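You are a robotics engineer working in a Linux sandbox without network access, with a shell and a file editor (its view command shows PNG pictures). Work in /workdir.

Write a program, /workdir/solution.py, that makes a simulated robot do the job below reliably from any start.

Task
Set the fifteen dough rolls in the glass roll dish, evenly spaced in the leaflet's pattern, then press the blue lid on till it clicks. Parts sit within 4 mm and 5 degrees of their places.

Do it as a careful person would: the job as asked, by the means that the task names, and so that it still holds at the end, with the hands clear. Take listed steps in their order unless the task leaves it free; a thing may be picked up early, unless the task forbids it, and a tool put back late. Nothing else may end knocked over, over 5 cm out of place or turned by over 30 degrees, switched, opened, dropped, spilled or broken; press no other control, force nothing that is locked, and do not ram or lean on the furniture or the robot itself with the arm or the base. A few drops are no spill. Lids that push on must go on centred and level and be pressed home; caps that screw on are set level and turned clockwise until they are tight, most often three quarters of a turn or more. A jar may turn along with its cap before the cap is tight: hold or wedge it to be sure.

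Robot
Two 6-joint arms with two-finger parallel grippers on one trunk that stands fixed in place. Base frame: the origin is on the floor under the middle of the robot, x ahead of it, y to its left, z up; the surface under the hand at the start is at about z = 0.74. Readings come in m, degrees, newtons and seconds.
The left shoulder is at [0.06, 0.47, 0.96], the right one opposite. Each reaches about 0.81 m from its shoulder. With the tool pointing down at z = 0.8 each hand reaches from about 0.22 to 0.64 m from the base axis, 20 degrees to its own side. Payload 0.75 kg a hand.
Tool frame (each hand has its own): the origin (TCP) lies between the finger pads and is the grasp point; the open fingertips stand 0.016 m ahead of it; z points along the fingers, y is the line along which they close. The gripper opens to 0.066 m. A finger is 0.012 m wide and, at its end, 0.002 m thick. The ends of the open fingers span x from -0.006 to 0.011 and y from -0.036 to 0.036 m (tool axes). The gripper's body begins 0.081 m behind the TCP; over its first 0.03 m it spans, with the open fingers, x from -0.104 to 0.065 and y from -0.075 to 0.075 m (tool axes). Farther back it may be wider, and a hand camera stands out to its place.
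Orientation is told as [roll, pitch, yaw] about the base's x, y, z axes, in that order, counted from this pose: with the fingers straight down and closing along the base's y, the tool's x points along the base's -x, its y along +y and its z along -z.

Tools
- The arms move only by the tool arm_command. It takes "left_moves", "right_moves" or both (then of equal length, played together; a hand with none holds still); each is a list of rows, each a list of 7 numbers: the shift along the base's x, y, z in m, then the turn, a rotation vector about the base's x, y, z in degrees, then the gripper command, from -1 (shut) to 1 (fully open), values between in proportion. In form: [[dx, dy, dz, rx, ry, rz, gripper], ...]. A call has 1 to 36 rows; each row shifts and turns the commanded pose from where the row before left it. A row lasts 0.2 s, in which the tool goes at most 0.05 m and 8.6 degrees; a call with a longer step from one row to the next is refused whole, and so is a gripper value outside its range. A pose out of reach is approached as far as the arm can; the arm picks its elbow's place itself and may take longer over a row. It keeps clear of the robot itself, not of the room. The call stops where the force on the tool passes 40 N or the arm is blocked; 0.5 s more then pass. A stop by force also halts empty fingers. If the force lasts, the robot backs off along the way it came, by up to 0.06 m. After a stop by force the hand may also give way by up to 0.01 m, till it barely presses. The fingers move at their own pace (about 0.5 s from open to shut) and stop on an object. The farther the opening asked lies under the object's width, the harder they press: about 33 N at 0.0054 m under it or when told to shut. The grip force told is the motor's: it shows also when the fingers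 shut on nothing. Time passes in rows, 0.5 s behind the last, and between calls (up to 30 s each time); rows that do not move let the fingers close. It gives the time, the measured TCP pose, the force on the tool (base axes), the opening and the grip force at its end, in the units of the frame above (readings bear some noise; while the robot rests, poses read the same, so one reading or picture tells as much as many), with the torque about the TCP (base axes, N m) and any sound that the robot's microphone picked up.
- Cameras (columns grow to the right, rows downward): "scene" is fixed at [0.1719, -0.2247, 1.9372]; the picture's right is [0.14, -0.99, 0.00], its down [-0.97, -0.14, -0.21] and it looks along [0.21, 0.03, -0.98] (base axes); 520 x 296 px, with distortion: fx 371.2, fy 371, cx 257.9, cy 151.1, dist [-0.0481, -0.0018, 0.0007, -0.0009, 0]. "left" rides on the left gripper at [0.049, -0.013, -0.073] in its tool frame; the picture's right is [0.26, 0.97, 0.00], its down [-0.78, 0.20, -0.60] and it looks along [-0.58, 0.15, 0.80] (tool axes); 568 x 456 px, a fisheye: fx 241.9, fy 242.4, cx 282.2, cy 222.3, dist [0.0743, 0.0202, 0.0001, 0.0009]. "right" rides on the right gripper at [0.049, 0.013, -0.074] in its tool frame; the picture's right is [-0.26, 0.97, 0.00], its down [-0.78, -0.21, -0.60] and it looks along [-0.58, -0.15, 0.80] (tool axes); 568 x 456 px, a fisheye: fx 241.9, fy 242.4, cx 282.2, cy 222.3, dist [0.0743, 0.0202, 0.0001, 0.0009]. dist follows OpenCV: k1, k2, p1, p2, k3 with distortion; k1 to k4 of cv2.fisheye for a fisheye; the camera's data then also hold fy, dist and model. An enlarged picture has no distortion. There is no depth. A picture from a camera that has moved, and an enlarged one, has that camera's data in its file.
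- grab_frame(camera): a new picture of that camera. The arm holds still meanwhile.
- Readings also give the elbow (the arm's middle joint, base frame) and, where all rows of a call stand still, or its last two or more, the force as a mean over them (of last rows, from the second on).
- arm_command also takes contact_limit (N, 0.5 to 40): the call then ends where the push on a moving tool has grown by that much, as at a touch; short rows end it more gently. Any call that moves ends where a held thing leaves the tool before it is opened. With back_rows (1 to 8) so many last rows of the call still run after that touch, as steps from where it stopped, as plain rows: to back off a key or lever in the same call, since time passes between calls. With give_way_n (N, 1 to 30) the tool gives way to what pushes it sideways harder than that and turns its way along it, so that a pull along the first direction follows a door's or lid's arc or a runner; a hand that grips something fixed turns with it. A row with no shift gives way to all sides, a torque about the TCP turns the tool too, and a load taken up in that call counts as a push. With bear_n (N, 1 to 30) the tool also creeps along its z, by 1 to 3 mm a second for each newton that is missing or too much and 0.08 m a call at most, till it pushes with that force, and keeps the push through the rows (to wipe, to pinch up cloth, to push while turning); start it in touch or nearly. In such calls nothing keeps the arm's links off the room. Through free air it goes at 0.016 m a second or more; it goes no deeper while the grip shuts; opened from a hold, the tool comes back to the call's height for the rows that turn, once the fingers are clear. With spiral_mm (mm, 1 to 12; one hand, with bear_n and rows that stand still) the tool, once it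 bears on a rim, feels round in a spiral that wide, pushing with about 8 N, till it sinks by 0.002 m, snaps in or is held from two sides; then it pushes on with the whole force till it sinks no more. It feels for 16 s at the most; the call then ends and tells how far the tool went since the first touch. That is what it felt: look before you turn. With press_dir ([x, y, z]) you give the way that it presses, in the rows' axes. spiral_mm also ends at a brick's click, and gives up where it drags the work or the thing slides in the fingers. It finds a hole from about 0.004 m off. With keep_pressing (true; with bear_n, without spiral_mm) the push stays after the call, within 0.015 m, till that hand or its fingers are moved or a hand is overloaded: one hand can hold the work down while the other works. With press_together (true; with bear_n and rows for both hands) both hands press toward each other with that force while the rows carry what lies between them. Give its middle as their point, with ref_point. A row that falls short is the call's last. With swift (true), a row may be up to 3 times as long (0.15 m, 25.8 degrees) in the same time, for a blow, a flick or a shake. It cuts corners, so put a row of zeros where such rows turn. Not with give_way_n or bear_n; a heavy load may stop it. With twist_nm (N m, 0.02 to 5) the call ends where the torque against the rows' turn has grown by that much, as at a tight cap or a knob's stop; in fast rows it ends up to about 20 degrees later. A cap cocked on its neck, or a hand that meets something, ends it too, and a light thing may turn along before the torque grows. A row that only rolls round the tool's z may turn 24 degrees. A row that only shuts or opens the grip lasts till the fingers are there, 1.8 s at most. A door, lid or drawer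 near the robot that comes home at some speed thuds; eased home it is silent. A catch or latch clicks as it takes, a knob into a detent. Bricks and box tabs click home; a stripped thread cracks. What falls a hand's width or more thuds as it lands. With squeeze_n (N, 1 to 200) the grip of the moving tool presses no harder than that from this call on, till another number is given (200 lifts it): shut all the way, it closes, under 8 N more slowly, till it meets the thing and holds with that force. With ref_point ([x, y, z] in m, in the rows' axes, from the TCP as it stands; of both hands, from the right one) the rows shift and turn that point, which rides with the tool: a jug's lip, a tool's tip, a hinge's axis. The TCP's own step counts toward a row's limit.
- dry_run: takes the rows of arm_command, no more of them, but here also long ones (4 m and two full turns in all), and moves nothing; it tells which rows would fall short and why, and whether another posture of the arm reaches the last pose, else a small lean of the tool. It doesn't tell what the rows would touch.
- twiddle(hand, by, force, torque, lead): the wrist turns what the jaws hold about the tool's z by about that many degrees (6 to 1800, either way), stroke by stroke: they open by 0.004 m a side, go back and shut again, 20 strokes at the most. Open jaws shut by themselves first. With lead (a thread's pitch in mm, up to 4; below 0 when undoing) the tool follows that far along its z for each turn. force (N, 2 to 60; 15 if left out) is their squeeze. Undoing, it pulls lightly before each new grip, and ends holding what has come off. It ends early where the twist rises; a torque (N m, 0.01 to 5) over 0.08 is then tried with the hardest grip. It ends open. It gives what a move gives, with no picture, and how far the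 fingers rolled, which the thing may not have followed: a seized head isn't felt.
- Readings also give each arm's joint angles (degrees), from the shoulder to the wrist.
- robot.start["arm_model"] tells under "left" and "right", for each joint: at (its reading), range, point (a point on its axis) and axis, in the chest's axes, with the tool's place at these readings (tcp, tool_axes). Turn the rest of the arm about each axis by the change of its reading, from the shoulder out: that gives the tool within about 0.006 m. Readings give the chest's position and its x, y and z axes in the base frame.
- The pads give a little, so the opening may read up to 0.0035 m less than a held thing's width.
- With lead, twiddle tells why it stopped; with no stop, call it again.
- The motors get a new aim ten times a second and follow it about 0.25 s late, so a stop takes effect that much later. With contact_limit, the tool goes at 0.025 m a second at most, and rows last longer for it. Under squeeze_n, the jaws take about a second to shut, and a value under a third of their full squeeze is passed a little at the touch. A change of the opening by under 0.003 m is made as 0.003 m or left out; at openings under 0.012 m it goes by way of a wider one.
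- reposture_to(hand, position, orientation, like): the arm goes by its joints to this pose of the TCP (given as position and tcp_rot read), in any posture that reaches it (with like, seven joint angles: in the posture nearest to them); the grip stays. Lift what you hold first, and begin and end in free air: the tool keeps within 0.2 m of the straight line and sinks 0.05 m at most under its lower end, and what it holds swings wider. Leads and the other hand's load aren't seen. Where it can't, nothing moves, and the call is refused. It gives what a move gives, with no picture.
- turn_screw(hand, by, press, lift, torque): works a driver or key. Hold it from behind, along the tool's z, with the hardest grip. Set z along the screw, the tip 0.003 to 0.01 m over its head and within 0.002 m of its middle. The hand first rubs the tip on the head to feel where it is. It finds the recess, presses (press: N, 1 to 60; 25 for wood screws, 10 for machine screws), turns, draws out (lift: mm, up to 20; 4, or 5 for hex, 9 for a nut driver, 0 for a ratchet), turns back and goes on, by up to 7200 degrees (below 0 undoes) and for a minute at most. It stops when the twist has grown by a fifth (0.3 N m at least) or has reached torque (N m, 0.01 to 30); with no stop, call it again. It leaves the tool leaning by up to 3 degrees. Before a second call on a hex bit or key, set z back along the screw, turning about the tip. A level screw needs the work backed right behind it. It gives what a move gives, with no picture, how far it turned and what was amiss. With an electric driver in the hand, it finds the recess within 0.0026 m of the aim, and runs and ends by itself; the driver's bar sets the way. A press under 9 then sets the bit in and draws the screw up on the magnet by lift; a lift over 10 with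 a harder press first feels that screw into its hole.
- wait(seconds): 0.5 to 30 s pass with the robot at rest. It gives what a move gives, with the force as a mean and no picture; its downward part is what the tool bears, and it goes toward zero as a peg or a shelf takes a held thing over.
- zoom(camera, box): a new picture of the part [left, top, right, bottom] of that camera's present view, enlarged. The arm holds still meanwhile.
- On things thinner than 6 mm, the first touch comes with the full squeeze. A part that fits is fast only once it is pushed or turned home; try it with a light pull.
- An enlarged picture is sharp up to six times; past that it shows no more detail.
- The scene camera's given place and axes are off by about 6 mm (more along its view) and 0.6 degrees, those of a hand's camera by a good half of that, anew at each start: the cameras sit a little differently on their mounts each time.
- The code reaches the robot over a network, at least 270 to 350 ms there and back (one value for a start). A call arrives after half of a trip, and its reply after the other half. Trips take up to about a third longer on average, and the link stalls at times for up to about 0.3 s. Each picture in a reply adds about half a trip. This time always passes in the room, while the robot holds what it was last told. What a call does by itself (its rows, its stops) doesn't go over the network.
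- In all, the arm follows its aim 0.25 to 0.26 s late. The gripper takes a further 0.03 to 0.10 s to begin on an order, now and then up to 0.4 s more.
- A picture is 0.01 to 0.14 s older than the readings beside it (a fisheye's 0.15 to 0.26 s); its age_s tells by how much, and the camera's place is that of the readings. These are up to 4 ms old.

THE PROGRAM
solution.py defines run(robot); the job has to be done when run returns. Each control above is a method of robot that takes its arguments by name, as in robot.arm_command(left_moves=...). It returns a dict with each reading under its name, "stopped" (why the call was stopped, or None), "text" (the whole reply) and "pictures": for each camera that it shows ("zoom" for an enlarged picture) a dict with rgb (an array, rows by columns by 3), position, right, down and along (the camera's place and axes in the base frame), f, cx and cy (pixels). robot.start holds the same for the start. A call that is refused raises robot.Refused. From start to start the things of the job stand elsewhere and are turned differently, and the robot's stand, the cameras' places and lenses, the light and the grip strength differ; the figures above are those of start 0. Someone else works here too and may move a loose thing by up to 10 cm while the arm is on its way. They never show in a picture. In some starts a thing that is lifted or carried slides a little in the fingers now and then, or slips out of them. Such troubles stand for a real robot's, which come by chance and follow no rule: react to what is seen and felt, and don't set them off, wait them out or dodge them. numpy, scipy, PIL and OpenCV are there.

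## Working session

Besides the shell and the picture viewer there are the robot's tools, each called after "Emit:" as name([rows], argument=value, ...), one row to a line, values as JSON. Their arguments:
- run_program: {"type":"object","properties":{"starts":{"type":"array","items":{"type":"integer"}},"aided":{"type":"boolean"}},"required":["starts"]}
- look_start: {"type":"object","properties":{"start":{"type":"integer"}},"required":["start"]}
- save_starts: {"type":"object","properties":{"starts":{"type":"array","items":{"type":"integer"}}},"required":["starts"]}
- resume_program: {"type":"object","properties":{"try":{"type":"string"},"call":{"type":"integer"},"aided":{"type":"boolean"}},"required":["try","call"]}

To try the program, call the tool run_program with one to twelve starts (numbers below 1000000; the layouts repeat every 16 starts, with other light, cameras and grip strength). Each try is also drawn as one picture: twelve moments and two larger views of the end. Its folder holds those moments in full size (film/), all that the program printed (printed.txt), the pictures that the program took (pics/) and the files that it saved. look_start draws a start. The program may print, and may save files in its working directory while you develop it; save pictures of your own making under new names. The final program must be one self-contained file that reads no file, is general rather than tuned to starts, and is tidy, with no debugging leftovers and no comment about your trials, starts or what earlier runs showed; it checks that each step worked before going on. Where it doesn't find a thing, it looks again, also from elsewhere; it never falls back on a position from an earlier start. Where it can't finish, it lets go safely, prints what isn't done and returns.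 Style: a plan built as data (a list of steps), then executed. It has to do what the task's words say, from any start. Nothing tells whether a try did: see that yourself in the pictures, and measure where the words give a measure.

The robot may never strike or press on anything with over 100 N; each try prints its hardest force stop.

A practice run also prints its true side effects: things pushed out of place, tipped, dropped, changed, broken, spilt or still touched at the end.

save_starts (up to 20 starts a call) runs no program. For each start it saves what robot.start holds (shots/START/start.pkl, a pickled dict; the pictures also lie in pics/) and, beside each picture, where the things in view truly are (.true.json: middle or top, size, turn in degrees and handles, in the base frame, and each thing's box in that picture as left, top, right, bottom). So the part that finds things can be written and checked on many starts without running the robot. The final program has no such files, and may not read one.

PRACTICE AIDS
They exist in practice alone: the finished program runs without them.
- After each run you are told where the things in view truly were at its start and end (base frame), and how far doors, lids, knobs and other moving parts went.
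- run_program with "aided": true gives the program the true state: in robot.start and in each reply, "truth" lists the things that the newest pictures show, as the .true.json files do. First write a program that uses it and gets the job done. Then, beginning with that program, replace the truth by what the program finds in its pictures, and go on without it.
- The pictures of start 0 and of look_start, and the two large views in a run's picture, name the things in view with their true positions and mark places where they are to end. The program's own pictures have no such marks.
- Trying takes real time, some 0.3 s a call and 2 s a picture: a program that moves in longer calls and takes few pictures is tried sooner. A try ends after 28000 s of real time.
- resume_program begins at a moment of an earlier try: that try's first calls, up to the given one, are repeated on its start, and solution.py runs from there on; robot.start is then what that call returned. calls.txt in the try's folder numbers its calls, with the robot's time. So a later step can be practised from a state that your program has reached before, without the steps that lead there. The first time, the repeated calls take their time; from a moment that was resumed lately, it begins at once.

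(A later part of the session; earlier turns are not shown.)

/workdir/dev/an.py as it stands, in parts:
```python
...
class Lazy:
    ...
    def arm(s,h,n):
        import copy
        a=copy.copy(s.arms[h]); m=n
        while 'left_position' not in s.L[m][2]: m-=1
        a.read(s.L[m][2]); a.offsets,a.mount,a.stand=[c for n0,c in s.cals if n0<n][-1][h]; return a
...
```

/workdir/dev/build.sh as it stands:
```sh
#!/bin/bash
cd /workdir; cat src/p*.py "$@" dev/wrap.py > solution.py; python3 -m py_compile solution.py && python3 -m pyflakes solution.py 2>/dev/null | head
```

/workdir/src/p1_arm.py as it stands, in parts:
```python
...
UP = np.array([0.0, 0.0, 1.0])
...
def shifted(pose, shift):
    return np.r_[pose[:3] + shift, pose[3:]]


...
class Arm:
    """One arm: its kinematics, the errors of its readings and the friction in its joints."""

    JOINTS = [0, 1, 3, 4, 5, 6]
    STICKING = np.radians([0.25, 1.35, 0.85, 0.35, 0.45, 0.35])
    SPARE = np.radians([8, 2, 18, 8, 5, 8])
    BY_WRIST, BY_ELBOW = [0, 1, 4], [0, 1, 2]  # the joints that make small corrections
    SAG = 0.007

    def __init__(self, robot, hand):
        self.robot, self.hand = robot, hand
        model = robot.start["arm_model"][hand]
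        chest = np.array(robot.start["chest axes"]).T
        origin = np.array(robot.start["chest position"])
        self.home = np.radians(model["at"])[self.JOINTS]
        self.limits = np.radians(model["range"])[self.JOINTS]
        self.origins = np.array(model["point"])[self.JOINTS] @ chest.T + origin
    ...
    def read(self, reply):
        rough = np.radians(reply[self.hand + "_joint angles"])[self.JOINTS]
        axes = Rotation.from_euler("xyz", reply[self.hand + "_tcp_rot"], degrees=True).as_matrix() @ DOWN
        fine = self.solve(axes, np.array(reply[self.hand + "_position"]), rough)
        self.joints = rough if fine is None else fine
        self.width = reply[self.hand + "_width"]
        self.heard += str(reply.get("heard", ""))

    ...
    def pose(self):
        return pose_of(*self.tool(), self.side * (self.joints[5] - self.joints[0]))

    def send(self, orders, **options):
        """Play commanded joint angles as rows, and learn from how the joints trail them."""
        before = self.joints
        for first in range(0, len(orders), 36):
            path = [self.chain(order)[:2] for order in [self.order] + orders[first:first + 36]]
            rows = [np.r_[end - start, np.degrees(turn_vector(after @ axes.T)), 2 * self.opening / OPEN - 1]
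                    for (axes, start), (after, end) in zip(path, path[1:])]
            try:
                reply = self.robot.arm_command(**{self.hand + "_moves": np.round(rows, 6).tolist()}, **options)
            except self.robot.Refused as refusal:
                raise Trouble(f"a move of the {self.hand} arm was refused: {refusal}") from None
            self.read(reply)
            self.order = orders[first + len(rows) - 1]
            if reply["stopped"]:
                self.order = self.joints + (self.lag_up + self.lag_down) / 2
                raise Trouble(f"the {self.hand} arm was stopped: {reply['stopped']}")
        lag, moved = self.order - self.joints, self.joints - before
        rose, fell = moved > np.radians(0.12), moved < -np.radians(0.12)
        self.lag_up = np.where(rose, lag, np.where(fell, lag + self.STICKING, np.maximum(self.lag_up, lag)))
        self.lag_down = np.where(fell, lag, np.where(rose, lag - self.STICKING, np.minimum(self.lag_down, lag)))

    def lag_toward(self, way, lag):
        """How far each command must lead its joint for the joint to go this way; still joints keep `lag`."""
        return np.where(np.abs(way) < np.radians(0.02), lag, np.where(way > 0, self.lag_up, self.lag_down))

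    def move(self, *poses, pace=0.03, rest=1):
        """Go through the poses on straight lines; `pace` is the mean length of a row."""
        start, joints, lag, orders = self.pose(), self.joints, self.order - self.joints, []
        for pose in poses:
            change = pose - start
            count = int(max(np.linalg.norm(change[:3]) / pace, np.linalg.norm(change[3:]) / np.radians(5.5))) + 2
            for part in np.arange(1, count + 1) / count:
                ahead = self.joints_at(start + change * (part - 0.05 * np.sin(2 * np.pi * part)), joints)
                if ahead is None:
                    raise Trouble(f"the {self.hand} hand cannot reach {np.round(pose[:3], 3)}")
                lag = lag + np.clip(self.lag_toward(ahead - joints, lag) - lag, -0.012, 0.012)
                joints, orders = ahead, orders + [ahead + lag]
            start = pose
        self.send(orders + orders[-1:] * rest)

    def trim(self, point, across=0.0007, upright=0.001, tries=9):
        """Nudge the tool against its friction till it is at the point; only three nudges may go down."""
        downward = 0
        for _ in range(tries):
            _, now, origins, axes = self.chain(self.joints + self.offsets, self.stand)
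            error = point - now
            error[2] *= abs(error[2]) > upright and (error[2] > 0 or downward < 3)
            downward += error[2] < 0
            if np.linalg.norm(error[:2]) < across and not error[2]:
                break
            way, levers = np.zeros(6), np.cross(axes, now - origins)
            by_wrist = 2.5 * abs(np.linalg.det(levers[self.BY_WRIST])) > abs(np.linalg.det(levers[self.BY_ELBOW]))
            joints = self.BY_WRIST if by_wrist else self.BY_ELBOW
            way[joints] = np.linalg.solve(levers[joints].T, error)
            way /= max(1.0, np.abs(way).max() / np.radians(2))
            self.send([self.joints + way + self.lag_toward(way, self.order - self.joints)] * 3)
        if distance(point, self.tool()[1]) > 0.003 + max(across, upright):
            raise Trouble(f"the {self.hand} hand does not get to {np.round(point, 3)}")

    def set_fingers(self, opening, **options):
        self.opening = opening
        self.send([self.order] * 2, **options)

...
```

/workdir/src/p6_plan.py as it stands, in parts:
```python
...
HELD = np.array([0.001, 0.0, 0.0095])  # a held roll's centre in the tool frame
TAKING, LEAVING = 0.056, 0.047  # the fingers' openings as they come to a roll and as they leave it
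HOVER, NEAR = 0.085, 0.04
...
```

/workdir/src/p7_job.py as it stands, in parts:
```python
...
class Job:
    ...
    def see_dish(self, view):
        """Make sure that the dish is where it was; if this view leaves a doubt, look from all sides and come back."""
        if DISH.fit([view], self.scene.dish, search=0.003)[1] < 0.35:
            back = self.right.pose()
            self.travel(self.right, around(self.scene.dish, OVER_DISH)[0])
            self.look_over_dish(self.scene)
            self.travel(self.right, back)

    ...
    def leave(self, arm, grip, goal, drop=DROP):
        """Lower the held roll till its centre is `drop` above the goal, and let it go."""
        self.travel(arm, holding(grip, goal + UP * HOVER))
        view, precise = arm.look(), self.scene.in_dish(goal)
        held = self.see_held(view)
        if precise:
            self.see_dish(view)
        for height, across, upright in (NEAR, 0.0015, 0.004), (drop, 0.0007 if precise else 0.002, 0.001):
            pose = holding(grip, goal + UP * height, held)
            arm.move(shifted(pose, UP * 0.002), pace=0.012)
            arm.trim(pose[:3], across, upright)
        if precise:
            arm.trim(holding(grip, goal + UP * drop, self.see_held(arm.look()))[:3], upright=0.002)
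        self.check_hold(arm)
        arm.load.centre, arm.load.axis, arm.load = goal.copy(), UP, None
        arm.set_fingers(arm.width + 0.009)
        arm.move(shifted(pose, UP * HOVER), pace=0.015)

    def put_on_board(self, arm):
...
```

View /workdir/view/a.png

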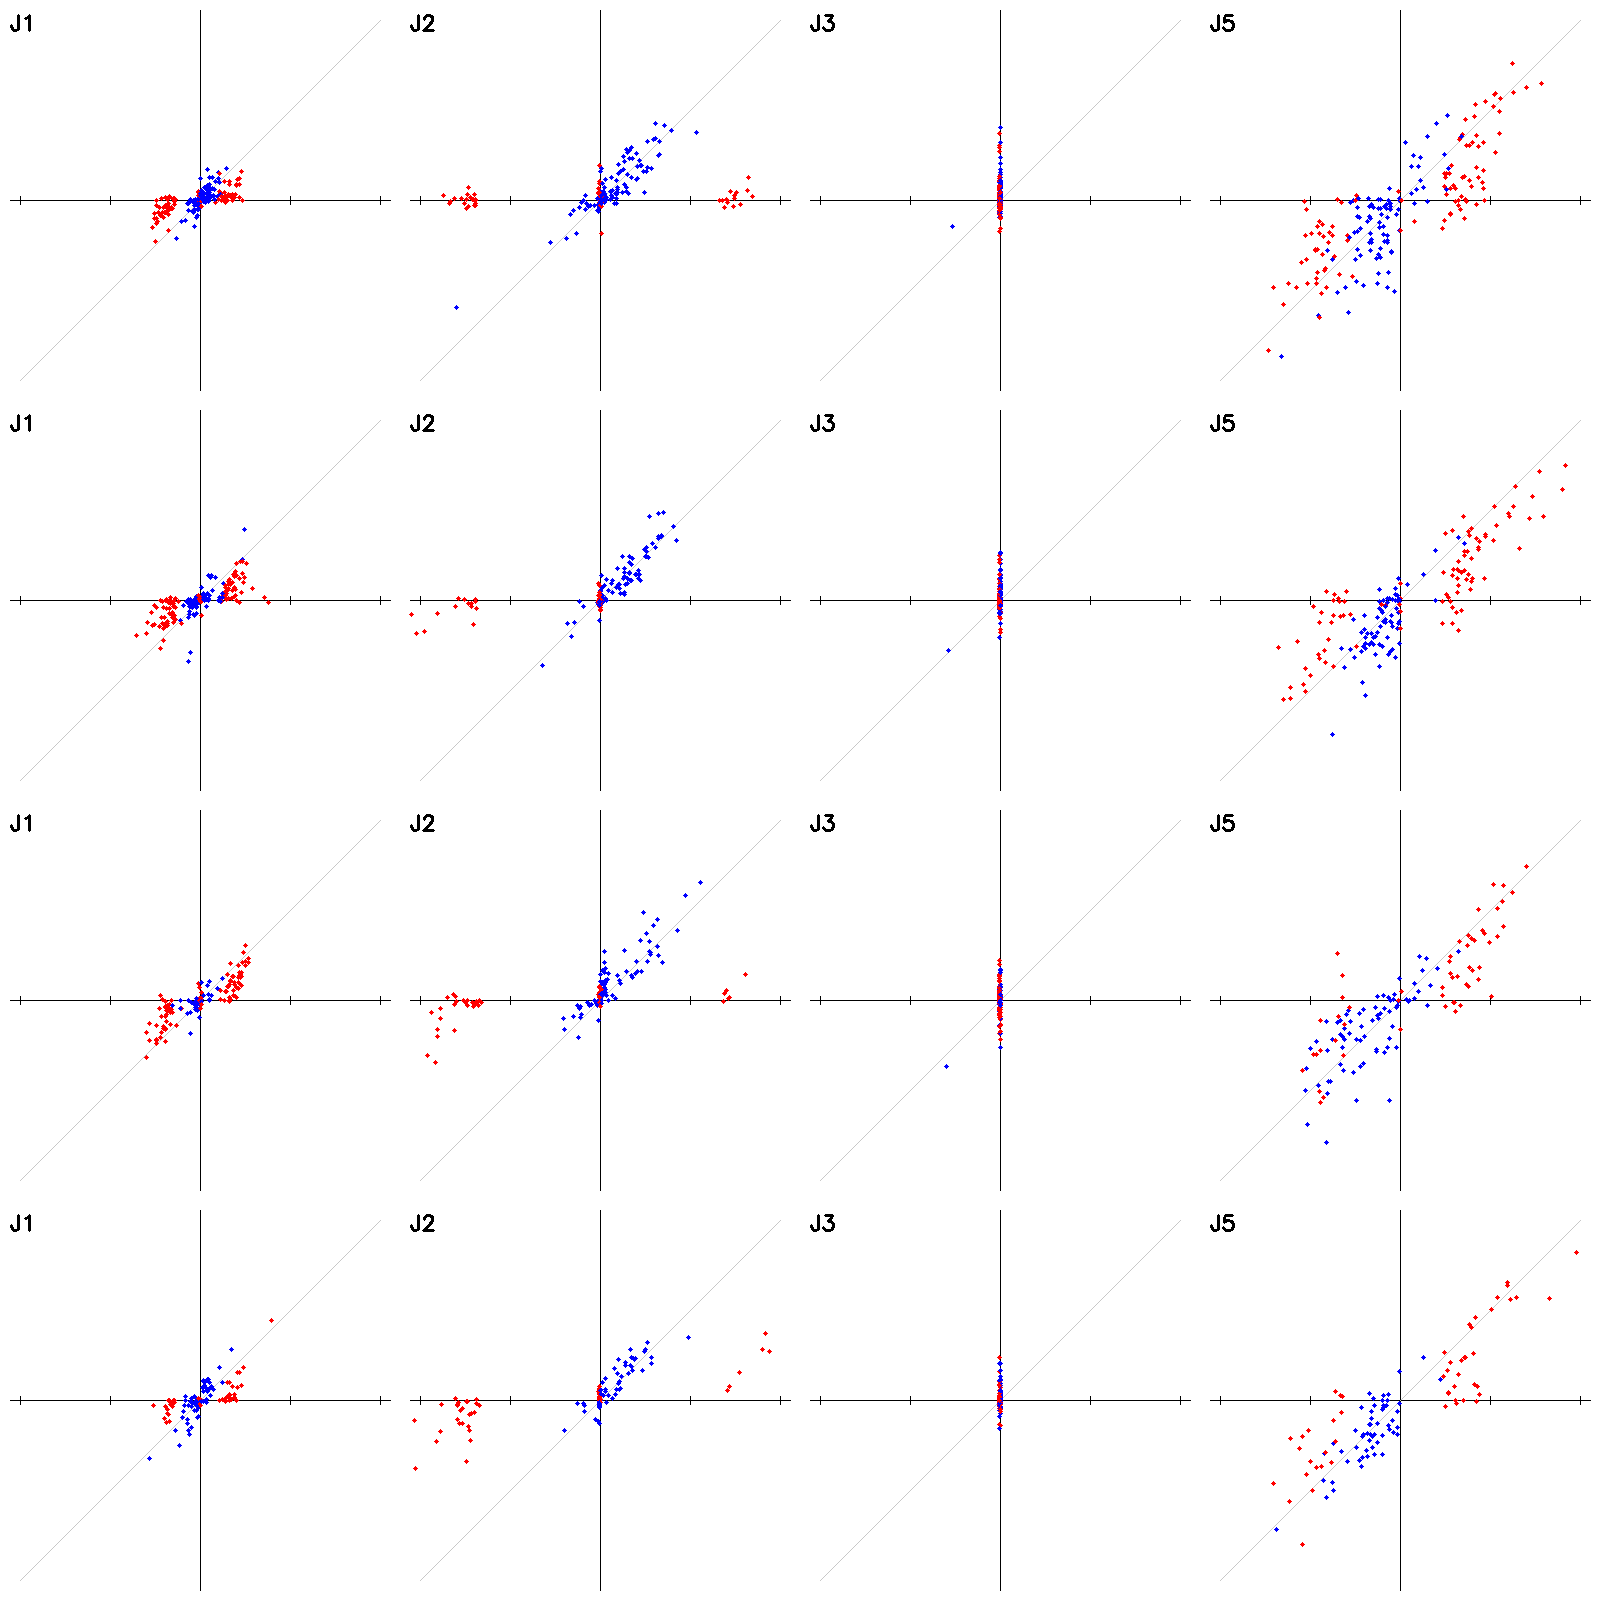

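```bash
cd /workdir && python3 - <<'E'
s=open('src/p1_arm.py').read()
s=s.replace('''    def send(self, orders, **options):
        """Play commanded joint angles as rows, and learn from how the joints trail them."""
''','''    def send(self, orders, way=0.0, **options):
        """Play commanded joint angles as rows, and learn how the joints trail them; `way` is how they go last."""
''')
s=s.replace('''        lag, moved = self.order - self.joints, self.joints - before
        rose, fell = moved > np.radians(0.12), moved < -np.radians(0.12)
''','''        lag, moved = self.order - self.joints, np.degrees(self.joints - before)
        slid = np.abs(moved) > np.where(moved * way > 0, 0.12, 0.6)
        rose, fell = slid & (way > self.STILL), slid & (way < -self.STILL)
''')
s=s.replace("np.where(np.abs(way) < np.radians(0.02), lag,","np.where(np.abs(way) < self.STILL, lag,")
s=s.replace("    SAG = 0.007\n","    STILL = np.radians(0.02)\n    SAG = 0.007\n")
s=s.replace('''        start, joints, lag, orders = self.pose(), self.joints, self.order - self.joints, []
''','''        start, joints, lag, way, orders = self.pose(), self.joints, self.order - self.joints, np.zeros(6), []
''')
s=s.replace('''                lag = lag + np.clip(self.lag_toward(ahead - joints, lag) - lag, -0.012, 0.012)
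''','''                way = np.where(np.abs(ahead - joints) < self.STILL, way, ahead - joints)
                lag = lag + np.clip(self.lag_toward(way, lag) - lag, -0.012, 0.012)
''')
s=s.replace("self.send(orders + orders[-1:] * rest)","self.send(orders + orders[-1:] * rest, way)")
s=s.replace("self.order - self.joints)] * 3)","self.order - self.joints)] * 3, way)")
s=s.replace("def trim(self, point, across=0.0007,","def trim(self, point, across=0.0009,")
open('src/p1_arm.py','w').write(s)
s=open('src/p6_plan.py').read()
s=s.replace("TAKING, LEAVING = 0.056, 0.047","TAKING, LEAVING = 0.056, 0.051")
open('src/p6_plan.py','w').write(s)
s=open('src/p7_job.py').read()
s=s.replace("(drop, 0.0007 if precise else 0.002, 0.001)","(drop, 0.0012 if precise else 0.002, 0.001)")
s=s.replace('''        arm.set_fingers(arm.width + 0.009)
        arm.move(shifted(pose, UP * HOVER), pace=0.015)
''','''        arm.set_fingers(LEAVING)
        arm.move(shifted(arm.pose(), UP * 0.012), pace=0.003, rest=0)
        arm.move(shifted(pose, UP * HOVER), pace=0.015)
''')
s=s.replace("search=0.003)[1] < 0.35","search=0.003)[1] < 0.25")
open('src/p7_job.py','w').write(s)
E
dev/build.sh; timeout 100 python3 dev/an.py runs/011_start53 -s | grep -v "close_in\|carry_to\|put_on" | sed -n '/^5[0-9][0-9]\|^  5[0-9][0-9]/,$p'; timeout 100 python3 dev/an.py runs/011_start62 550 850 -s | grep -v "close_in\|carry_to\|put_on"; timeout 200 python3 dev/sv.py runs/011*
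```

```text
  504-515 leave right [-11.  -9. -51.] -> [ 0.474 -0.324  0.76 ] 
  516-523 take right rye [ 0.472 -0.327  0.76 ] [-11.  -9. -51.] 
  523-532 leave right [-11.  -9. -51.] -> [ 0.474 -0.324  0.76 ] 
533-552 set_aside  
  533-542 take left white [0.643 0.21  0.756] [ -9. -19. -24.] 
  542-552 leave left [-12.  -7. -61.] -> [0.284 0.065 0.766] 
  552-560 take right white [0.284 0.065 0.766] [ 6. -3. 67.] 
  560-572 leave right [ 7.  0. 92.] -> [ 0.41  -0.326  0.76 ] 
573-593 set_aside  
  573-583 take left poppy [0.621 0.132 0.761] [-22. -11. -31.] 
  583-593 leave left [  9. -34.  15.] -> [0.324 0.094 0.766] 
593-645 survey  
  645-653 take right white [ 0.342 -0.27   0.76 ] [-4.  6. 35.] 
  653-662 leave right [ 1.  7. -5.] -> [ 0.345 -0.27   0.76 ] 
  663-670 take right poppy [ 0.405 -0.154  0.759] [  0.   0. -48.] 
  670-678 leave right [ 0.  0. 53.] -> [ 0.407 -0.152  0.759] 
  679-687 take right poppy [0.325 0.097 0.765] [13. -6. 65.] 
  687-698 leave right [-10.  -9. -48.] -> [ 0.472 -0.209  0.759] 
699-727 set_aside  
  699-707 take left rye [0.574 0.327 0.76 ] [ -1. -13. -96.] 
707-719 pass_on  
  720-727 leave right [ 6. -3. 67.] -> [0.284 0.066 0.766] 
727-779 survey  
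  779-788 take right rye [0.286 0.067 0.766] [ 6. -3. 67.] 
  788-810 leave right [ 7. -0. 87.] -> [ 0.408 -0.21   0.758] 
811-975 check_pattern  
  820-830 take right rye [ 0.343 -0.096  0.759] [ 10.  10. 133.] 
  830-850 leave right [ 10.  10. 133.] -> [ 0.341 -0.095  0.758] 
  851-858 take right rye [ 0.339 -0.097  0.758] [ 10.  10. 133.] 
  858-879 leave right [ 10.  10. 133.] -> [ 0.341 -0.095  0.758] 
  889-905 take right rye [ 0.34  -0.098  0.758] [ 10.  10. 133.] 
  905-935 leave right [ 10.  10. 133.] -> [ 0.341 -0.095  0.758] 
  936-943 take right rye [ 0.342 -0.097  0.758] [ 10.  10. 133.] 
  943-965 leave right [ 10.  10. 133.] -> [ 0.34  -0.096  0.758] 
975-987 take_lid  
986-987 see_held_lid  
987-1009 set_lid  
993-994 see_held_lid  
1007-1008 see_held_lid  
1008-1008 check_seat  
1009-1011 press_lid  
1011-1021 check_lid  
1021-1021 check_seat  
  551-562 leave right [-10. -10. -44.] -> [ 0.42  -0.205  0.759] 
563-580 set_aside  
  563-573 take left white [0.601 0.3   0.756] [ -2.  -7. -17.] 
  573-580 leave left [ -7.  -2. -71.] -> [0.265 0.106 0.766] 
  580-590 take right white [0.265 0.106 0.766] [13. -5. 70.] 
  590-599 leave right [-14.  -1. -86.] -> [ 0.36  -0.268  0.759] 
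600-618 set_aside  
  600-608 take left rye [0.499 0.365 0.754] [  0.   0. -13.] 
  608-618 leave left [  0.   0. -71.] -> [0.265 0.106 0.766] 
  618-627 take right rye [0.265 0.106 0.766] [13. -5. 70.] 
  627-636 leave right [14. -1. 87.] -> [ 0.352 -0.152  0.759] 
637-670 set_aside  
  637-647 take left poppy [0.62  0.184 0.764] [-11. -16. -77.] 
647-659 pass_on  
  660-670 leave right [ 14.   0. -90.] -> [0.265 0.106 0.766] 
670-722 survey  
  722-724 take right poppy [0.264 0.111 0.765] [13. -5. 71.] !! a poppy roll is not where it was
    724-724 see_roll poppy moved 0.0 0.0 0.0 !! a poppy roll is not where it was
724-724 put_down  
724-724 uncover_dish  
724-776 survey  
  776-786 take right poppy [0.265 0.111 0.765] [13. -5. 71.] 
  786-796 leave right [14.  0. 91.] -> [ 0.357 -0.21   0.759] 
797-806 check_pattern  
806-818 take_lid  
817-818 see_held_lid  
818-836 set_lid  
824-825 see_held_lid  
834-835 see_held_lid  
835-835 check_seat  
836-838 press_lid  
838-848 check_lid  
848-848 check_seat  
runs/011_start53 clean surveys 3
011_start57 0 15 15 white->white [0.582 0.224 0.76 ] tilt 26 up False err -2.5 -0.3 1.7; rye->rye [0.607 0.083 0.762] tilt 117 up False err -3.1 -1.1 -0.9
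011_start57 613 15 15 rye->rye [0.607 0.083 0.762] tilt 117 up False err -3.3 -0.8 -0.7
runs/011_start57 clean surveys 4
runs/011_start62 clean surveys 3
```

```bash
cd /workdir && ls -la src dev runs && wc -l src/*.py && cat dev/build.sh && cat dev/wrap.py
```

```text
dev:
total 51028
drwxr-xr-x  3 agent agent     4096 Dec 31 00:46 .
drwxr-xr-x 10 agent agent     4096 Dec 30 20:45 ..
-rw-r--r--  1 agent agent    70322 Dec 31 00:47 _all.py
-rw-r--r--  1 agent agent     2737 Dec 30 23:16 an.py
-rw-r--r--  1 agent agent     1071 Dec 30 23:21 ax.py
-rw-r--r--  1 agent agent     1658 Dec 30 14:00 base.py
-rwxr-xr-x  1 agent agent      159 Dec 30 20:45 build.sh
-rw-r--r--  1 agent agent      449 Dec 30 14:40 calall.py
-rw-r--r--  1 agent agent     2272 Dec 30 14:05 cam.py
-rw-r--r--  1 agent agent   159494 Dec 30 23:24 cand.pkl
-rw-r--r--  1 agent agent     1230 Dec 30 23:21 cand.py
-rw-r--r--  1 agent agent     1066 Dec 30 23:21 cand2.py
-rw-r--r--  1 agent agent      790 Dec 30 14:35 cover.py
-rw-r--r--  1 agent agent     1634 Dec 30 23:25 dry.py
-rw-r--r--  1 agent agent     2905 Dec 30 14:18 e1.py
-rw-r--r--  1 agent agent     2543 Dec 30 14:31 e2.py
-rw-r--r--  1 agent agent     1207 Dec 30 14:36 e3.py
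-rw-r--r--  1 agent agent     1773 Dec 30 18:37 e4.py
-rw-r--r--  1 agent agent     2073 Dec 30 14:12 fit.py
-rw-r--r--  1 agent agent     1092 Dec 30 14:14 fric.py
-rw-r--r--  1 agent agent      785 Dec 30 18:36 jt.py
-rw-r--r--  1 agent agent      966 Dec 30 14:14 kin.py
-rw-r--r--  1 agent agent     1929 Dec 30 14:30 lagfit.py
-rw-r--r--  1 agent agent      696 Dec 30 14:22 lags.py
-rw-r--r--  1 agent agent    41679 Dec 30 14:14 layouts.pkl
-rw-r--r--  1 agent agent     1617 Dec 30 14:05 leaf.py
-rw-r--r--  1 agent agent     2011 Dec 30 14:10 leaf2.py
-rw-r--r--  1 agent agent     3718 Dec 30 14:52 lib.py
-rw-r--r--  1 agent agent      697 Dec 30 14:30 lid1.py
-rw-r--r--  1 agent agent     1083 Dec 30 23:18 lid2.py
-rw-r--r--  1 agent agent     1632 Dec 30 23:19 lid3.py
-rw-r--r--  1 agent agent      922 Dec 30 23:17 lidlog.py
-rw-r--r--  1 agent agent      736 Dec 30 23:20 mk.py
-rw-r--r--  1 agent agent      562 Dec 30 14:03 mont.py
-rw-r--r--  1 agent agent   299484 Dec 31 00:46 nudge.pkl
-rw-r--r--  1 agent agent     1064 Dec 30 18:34 ov.py
-rw-r--r--  1 agent agent     1936 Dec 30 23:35 pl.py
-rw-r--r--  1 agent agent     1600 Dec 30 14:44 plane.py
-rw-r--r--  1 agent agent     3358 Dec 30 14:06 pre.py
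-rw-r--r--  1 agent agent 51308416 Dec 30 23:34 pres.pkl
-rw-r--r--  1 agent agent     1608 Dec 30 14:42 prof.py
-rw-r--r--  1 agent agent     1385 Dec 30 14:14 reach.py
-rw-r--r--  1 agent agent     4302 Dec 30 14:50 rims.pkl
-rw-r--r--  1 agent agent     1875 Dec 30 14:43 ring0.py
-rw-r--r--  1 agent agent    20335 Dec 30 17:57 scenes.pkl
-rw-r--r--  1 agent agent     1724 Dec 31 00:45 score.py
-rw-r--r--  1 agent agent      763 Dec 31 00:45 seq.py
-rw-r--r--  1 agent agent     5638 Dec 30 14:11 sfm.py
drwxr-xr-x  2 agent agent     4096 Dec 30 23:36 src_bak1
-rw-r--r--  1 agent agent     2123 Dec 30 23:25 sv.py
-rw-r--r--  1 agent agent      990 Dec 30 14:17 t1.py
-rw-r--r--  1 agent agent      549 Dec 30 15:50 t10.py
-rw-r--r--  1 agent agent      480 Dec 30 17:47 t11.py
-rw-r--r--  1 agent agent     1311 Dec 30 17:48 t12.py
-rw-r--r--  1 agent agent     1201 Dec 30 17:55 t13.py
-rw-r--r--  1 agent agent     1203 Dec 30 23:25 t14.py
-rw-r--r--  1 agent agent      462 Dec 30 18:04 t15.py
-rw-r--r--  1 agent agent     1482 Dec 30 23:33 t16.py
-rw-r--r--  1 agent agent     1209 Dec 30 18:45 t17.py
-rw-r--r--  1 agent agent     1839 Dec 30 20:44 t18.py
-rw-r--r--  1 agent agent      603 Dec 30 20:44 t19.py
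-rw-r--r--  1 agent agent      839 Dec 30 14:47 t2.py
-rw-r--r--  1 agent agent     2323 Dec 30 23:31 t20.py
-rw-r--r--  1 agent agent      845 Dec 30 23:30 t21.py
-rw-r--r--  1 agent agent      451 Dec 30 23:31 t22.py
-rw-r--r--  1 agent agent     1051 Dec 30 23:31 t23.py
-rw-r--r--  1 agent agent      932 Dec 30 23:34 t24.py
-rw-r--r--  1 agent agent     1183 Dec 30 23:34 t25.py
-rw-r--r--  1 agent agent      742 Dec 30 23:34 t26.py
-rw-r--r--  1 agent agent      483 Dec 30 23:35 t27.py
-rw-r--r--  1 agent agent      658 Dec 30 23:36 t28.py
-rw-r--r--  1 agent agent     1245 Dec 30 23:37 t29.py
-rw-r--r--  1 agent agent     2972 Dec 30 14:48 t3.py
-rw-r--r--  1 agent agent      757 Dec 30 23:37 t30.py
-rw-r--r--  1 agent agent      430 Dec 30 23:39 t31.py
-rw-r--r--  1 agent agent     1646 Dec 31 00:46 t32.py
-rw-r--r--  1 agent agent     2032 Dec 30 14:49 t4.py
-rw-r--r--  1 agent agent      867 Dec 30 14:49 t5.py
-rw-r--r--  1 agent agent     2401 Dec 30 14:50 t6.py
-rw-r--r--  1 agent agent     1068 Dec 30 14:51 t7.py
-rw-r--r--  1 agent agent     1446 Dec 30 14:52 t8.py
-rw-r--r--  1 agent agent      527 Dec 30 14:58 t9.py
-rw-r--r--  1 agent agent     1448 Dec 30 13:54 tile.py
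-rw-r--r--  1 agent agent      920 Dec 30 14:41 tilts.py
-rw-r--r--  1 agent agent      593 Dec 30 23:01 tr.py
-rw-r--r--  1 agent agent     2928 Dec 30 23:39 wrap.py
-rw-r--r--  1 agent agent      876 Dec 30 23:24 z.py

runs:
total 124
drwxr-xr-x 31 agent agent 4096 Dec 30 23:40 .
drwxr-xr-x 10 agent agent 4096 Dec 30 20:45 ..
drwxr-xr-x  3 agent agent 4096 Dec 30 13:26 002_start1
drwxr-xr-x  4 agent agent 4096 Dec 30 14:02 003_start0
drwxr-xr-x  4 agent agent 4096 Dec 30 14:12 004_start0
drwxr-xr-x  4 agent agent 4096 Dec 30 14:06 004_start14
drwxr-xr-x  4 agent agent 4096 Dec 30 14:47 005_start3
drwxr-xr-x  4 agent agent 4096 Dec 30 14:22 005_start4
drwxr-xr-x  4 agent agent 4096 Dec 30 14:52 006_start3
drwxr-xr-x  4 agent agent 4096 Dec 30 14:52 007_start32
drwxr-xr-x  4 agent agent 4096 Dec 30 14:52 007_start33
drwxr-xr-x  4 agent agent 4096 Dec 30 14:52 007_start34
drwxr-xr-x  4 agent agent 4096 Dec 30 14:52 007_start37
drwxr-xr-x  4 agent agent 4096 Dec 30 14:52 007_start38
drwxr-xr-x  4 agent agent 4096 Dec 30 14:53 007_start39
drwxr-xr-x  4 agent agent 4096 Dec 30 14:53 007_start40
drwxr-xr-x  4 agent agent 4096 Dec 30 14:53 007_start41
drwxr-xr-x  4 agent agent 4096 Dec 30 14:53 007_start42
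drwxr-xr-x  4 agent agent 4096 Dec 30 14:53 007_start43
drwxr-xr-x  4 agent agent 4096 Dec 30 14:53 007_start44
drwxr-xr-x  4 agent agent 4096 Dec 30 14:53 007_start45
drwxr-xr-x  4 agent agent 4096 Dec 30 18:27 008_start2
drwxr-xr-x  4 agent agent 4096 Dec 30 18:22 008_start8
drwxr-xr-x  4 agent agent 4096 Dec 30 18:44 009_start14
drwxr-xr-x  4 agent agent 4096 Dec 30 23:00 010_start14
drwxr-xr-x  4 agent agent 4096 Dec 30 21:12 010_start2
drwxr-xr-x  4 agent agent 4096 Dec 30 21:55 010_start5
drwxr-xr-x  4 agent agent 4096 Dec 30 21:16 010_start8
drwxr-xr-x  4 agent agent 4096 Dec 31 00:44 011_start53
drwxr-xr-x  4 agent agent 4096 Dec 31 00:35 011_start57
drwxr-xr-x  4 agent agent 4096 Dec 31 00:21 011_start62

src:
total 92
drwxr-xr-x  2 agent agent  4096 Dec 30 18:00 .
drwxr-xr-x 10 agent agent  4096 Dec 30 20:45 ..
-rw-r--r--  1 agent agent 10831 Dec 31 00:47 p1_arm.py
-rw-r--r--  1 agent agent  8459 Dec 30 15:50 p2_view.py
-rw-r--r--  1 agent agent  6995 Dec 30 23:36 p3_find.py
-rw-r--r--  1 agent agent  6974 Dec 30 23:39 p4_rims.py
-rw-r--r--  1 agent agent 10369 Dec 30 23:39 p5_scene.py
-rw-r--r--  1 agent agent  4895 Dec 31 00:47 p6_plan.py
-rw-r--r--  1 agent agent 21799 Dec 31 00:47 p7_job.py
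  228 src/p1_arm.py
  151 src/p2_view.py
  121 src/p3_find.py
  138 src/p4_rims.py
  188 src/p5_scene.py
   96 src/p6_plan.py
  454 src/p7_job.py
 1376 total
#!/bin/bash
cd /workdir; cat src/p*.py "$@" dev/wrap.py > solution.py; python3 -m py_compile solution.py && python3 -m pyflakes solution.py 2>/dev/null | head

import pickle, time as _time, traceback
class _Log:
    def __init__(s, robot):
        s._r=robot; s.start=robot.start; s.Refused=robot.Refused; s.log=[('start',{},s._strip(robot.start))]; s.truth=robot.start.get('truth'); s.notes=[]
    def _strip(s,o):
        o=dict(o); o['pictures']={c:{k:v for k,v in p.items() if k!='rgb'} for c,p in o.get('pictures',{}).items()}; return o
    def __getattr__(s,name):
        def call(**k):
            o=getattr(s._r,name)(**k); s.log.append((name,k,s._strip(o))); s.truth=o.get('truth',s.truth)
            if o.get('stopped'): _say(f'   [call {len(s.log)-1} {name} stopped: {o["stopped"]}]')
            extra=[l for l in o['text'].split('\n') if not l.startswith(('left_','right_','chest','time_s','left joints','right joints','taken'))]
            if name=='arm_command' and extra: _say(f'   [call {len(s.log)-1}]',extra)
            return o
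        return call
_R=[None]; _T=open('trace.txt','w')
def _say(*a): print(*a,file=_T,flush=True)
_print=print
def print(*a,**k):
    if 'file' not in k: _print(f'[{len(_R[0].log)-1}]',*a,file=_T,flush=True); _print(f'[{len(_R[0].log)-1}]',*a)
    else: _print(*a,**k)
def _plain(x):
    if isinstance(x,Arm): return x.hand
    if isinstance(x,View): return 'view'
    if isinstance(x,(Roll,Placement,Scene)): return {k:_plain(v) for k,v in x.__dict__.items()}
    if isinstance(x,np.ndarray): return x.copy()
    if isinstance(x,(list,tuple)): return [_plain(v) for v in x]
    return x
def _spy(cls,name):
    f=getattr(cls,name,None)
    if f is None: return
    def g(self,*a,**k):
        r=_R[0]; note=dict(name=name,n0=len(r.log)-1,args=_plain(a),kw=_plain(list(k.items()))); r.notes.append(note)
        try: out=f(self,*a,**k); note['out']=_plain(out); return out
        except Trouble as t: note['trouble']=str(t); raise
        finally:
            note.update(n1=len(r.log)-1,after=_plain(a))
            if cls is Job and self.scene is not None:
                note['dish']=_plain(self.scene.dish)
                if name in('survey','check_pattern'): note['scene']=_plain(self.scene); note['cal']={x.hand:(x.offsets,x.mount,x.stand) for x in self.arms}
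            if cls is Arm: note['tool']=self.tool(); note['hand']=self.hand
    setattr(cls,name,g)
for _n in ('survey','see_dish','see_roll','see_held','take','leave','set_aside','carry_to_place','put_down','put_on_board','pass_on','check_pattern','take_lid','set_lid','press_lid','see_held_lid','check_seat','uncover_dish','put_lid_back','check_lid','close_in'): _spy(Job,_n)
_spy(Arm,'trim')
_run=run
def run(robot):
    np.set_printoptions(precision=4,suppress=True,linewidth=200)
    r=_R[0]=_Log(robot); t=_time.process_time()
    try: _run(r)
    except Exception: print(traceback.format_exc())
    finally: pickle.dump(r.log,open('log.pkl','wb')); pickle.dump(r.notes,open('notes.pkl','wb')); _print(f'calls {len(r.log)} cpu {_time.process_time()-t:.0f}s')
```

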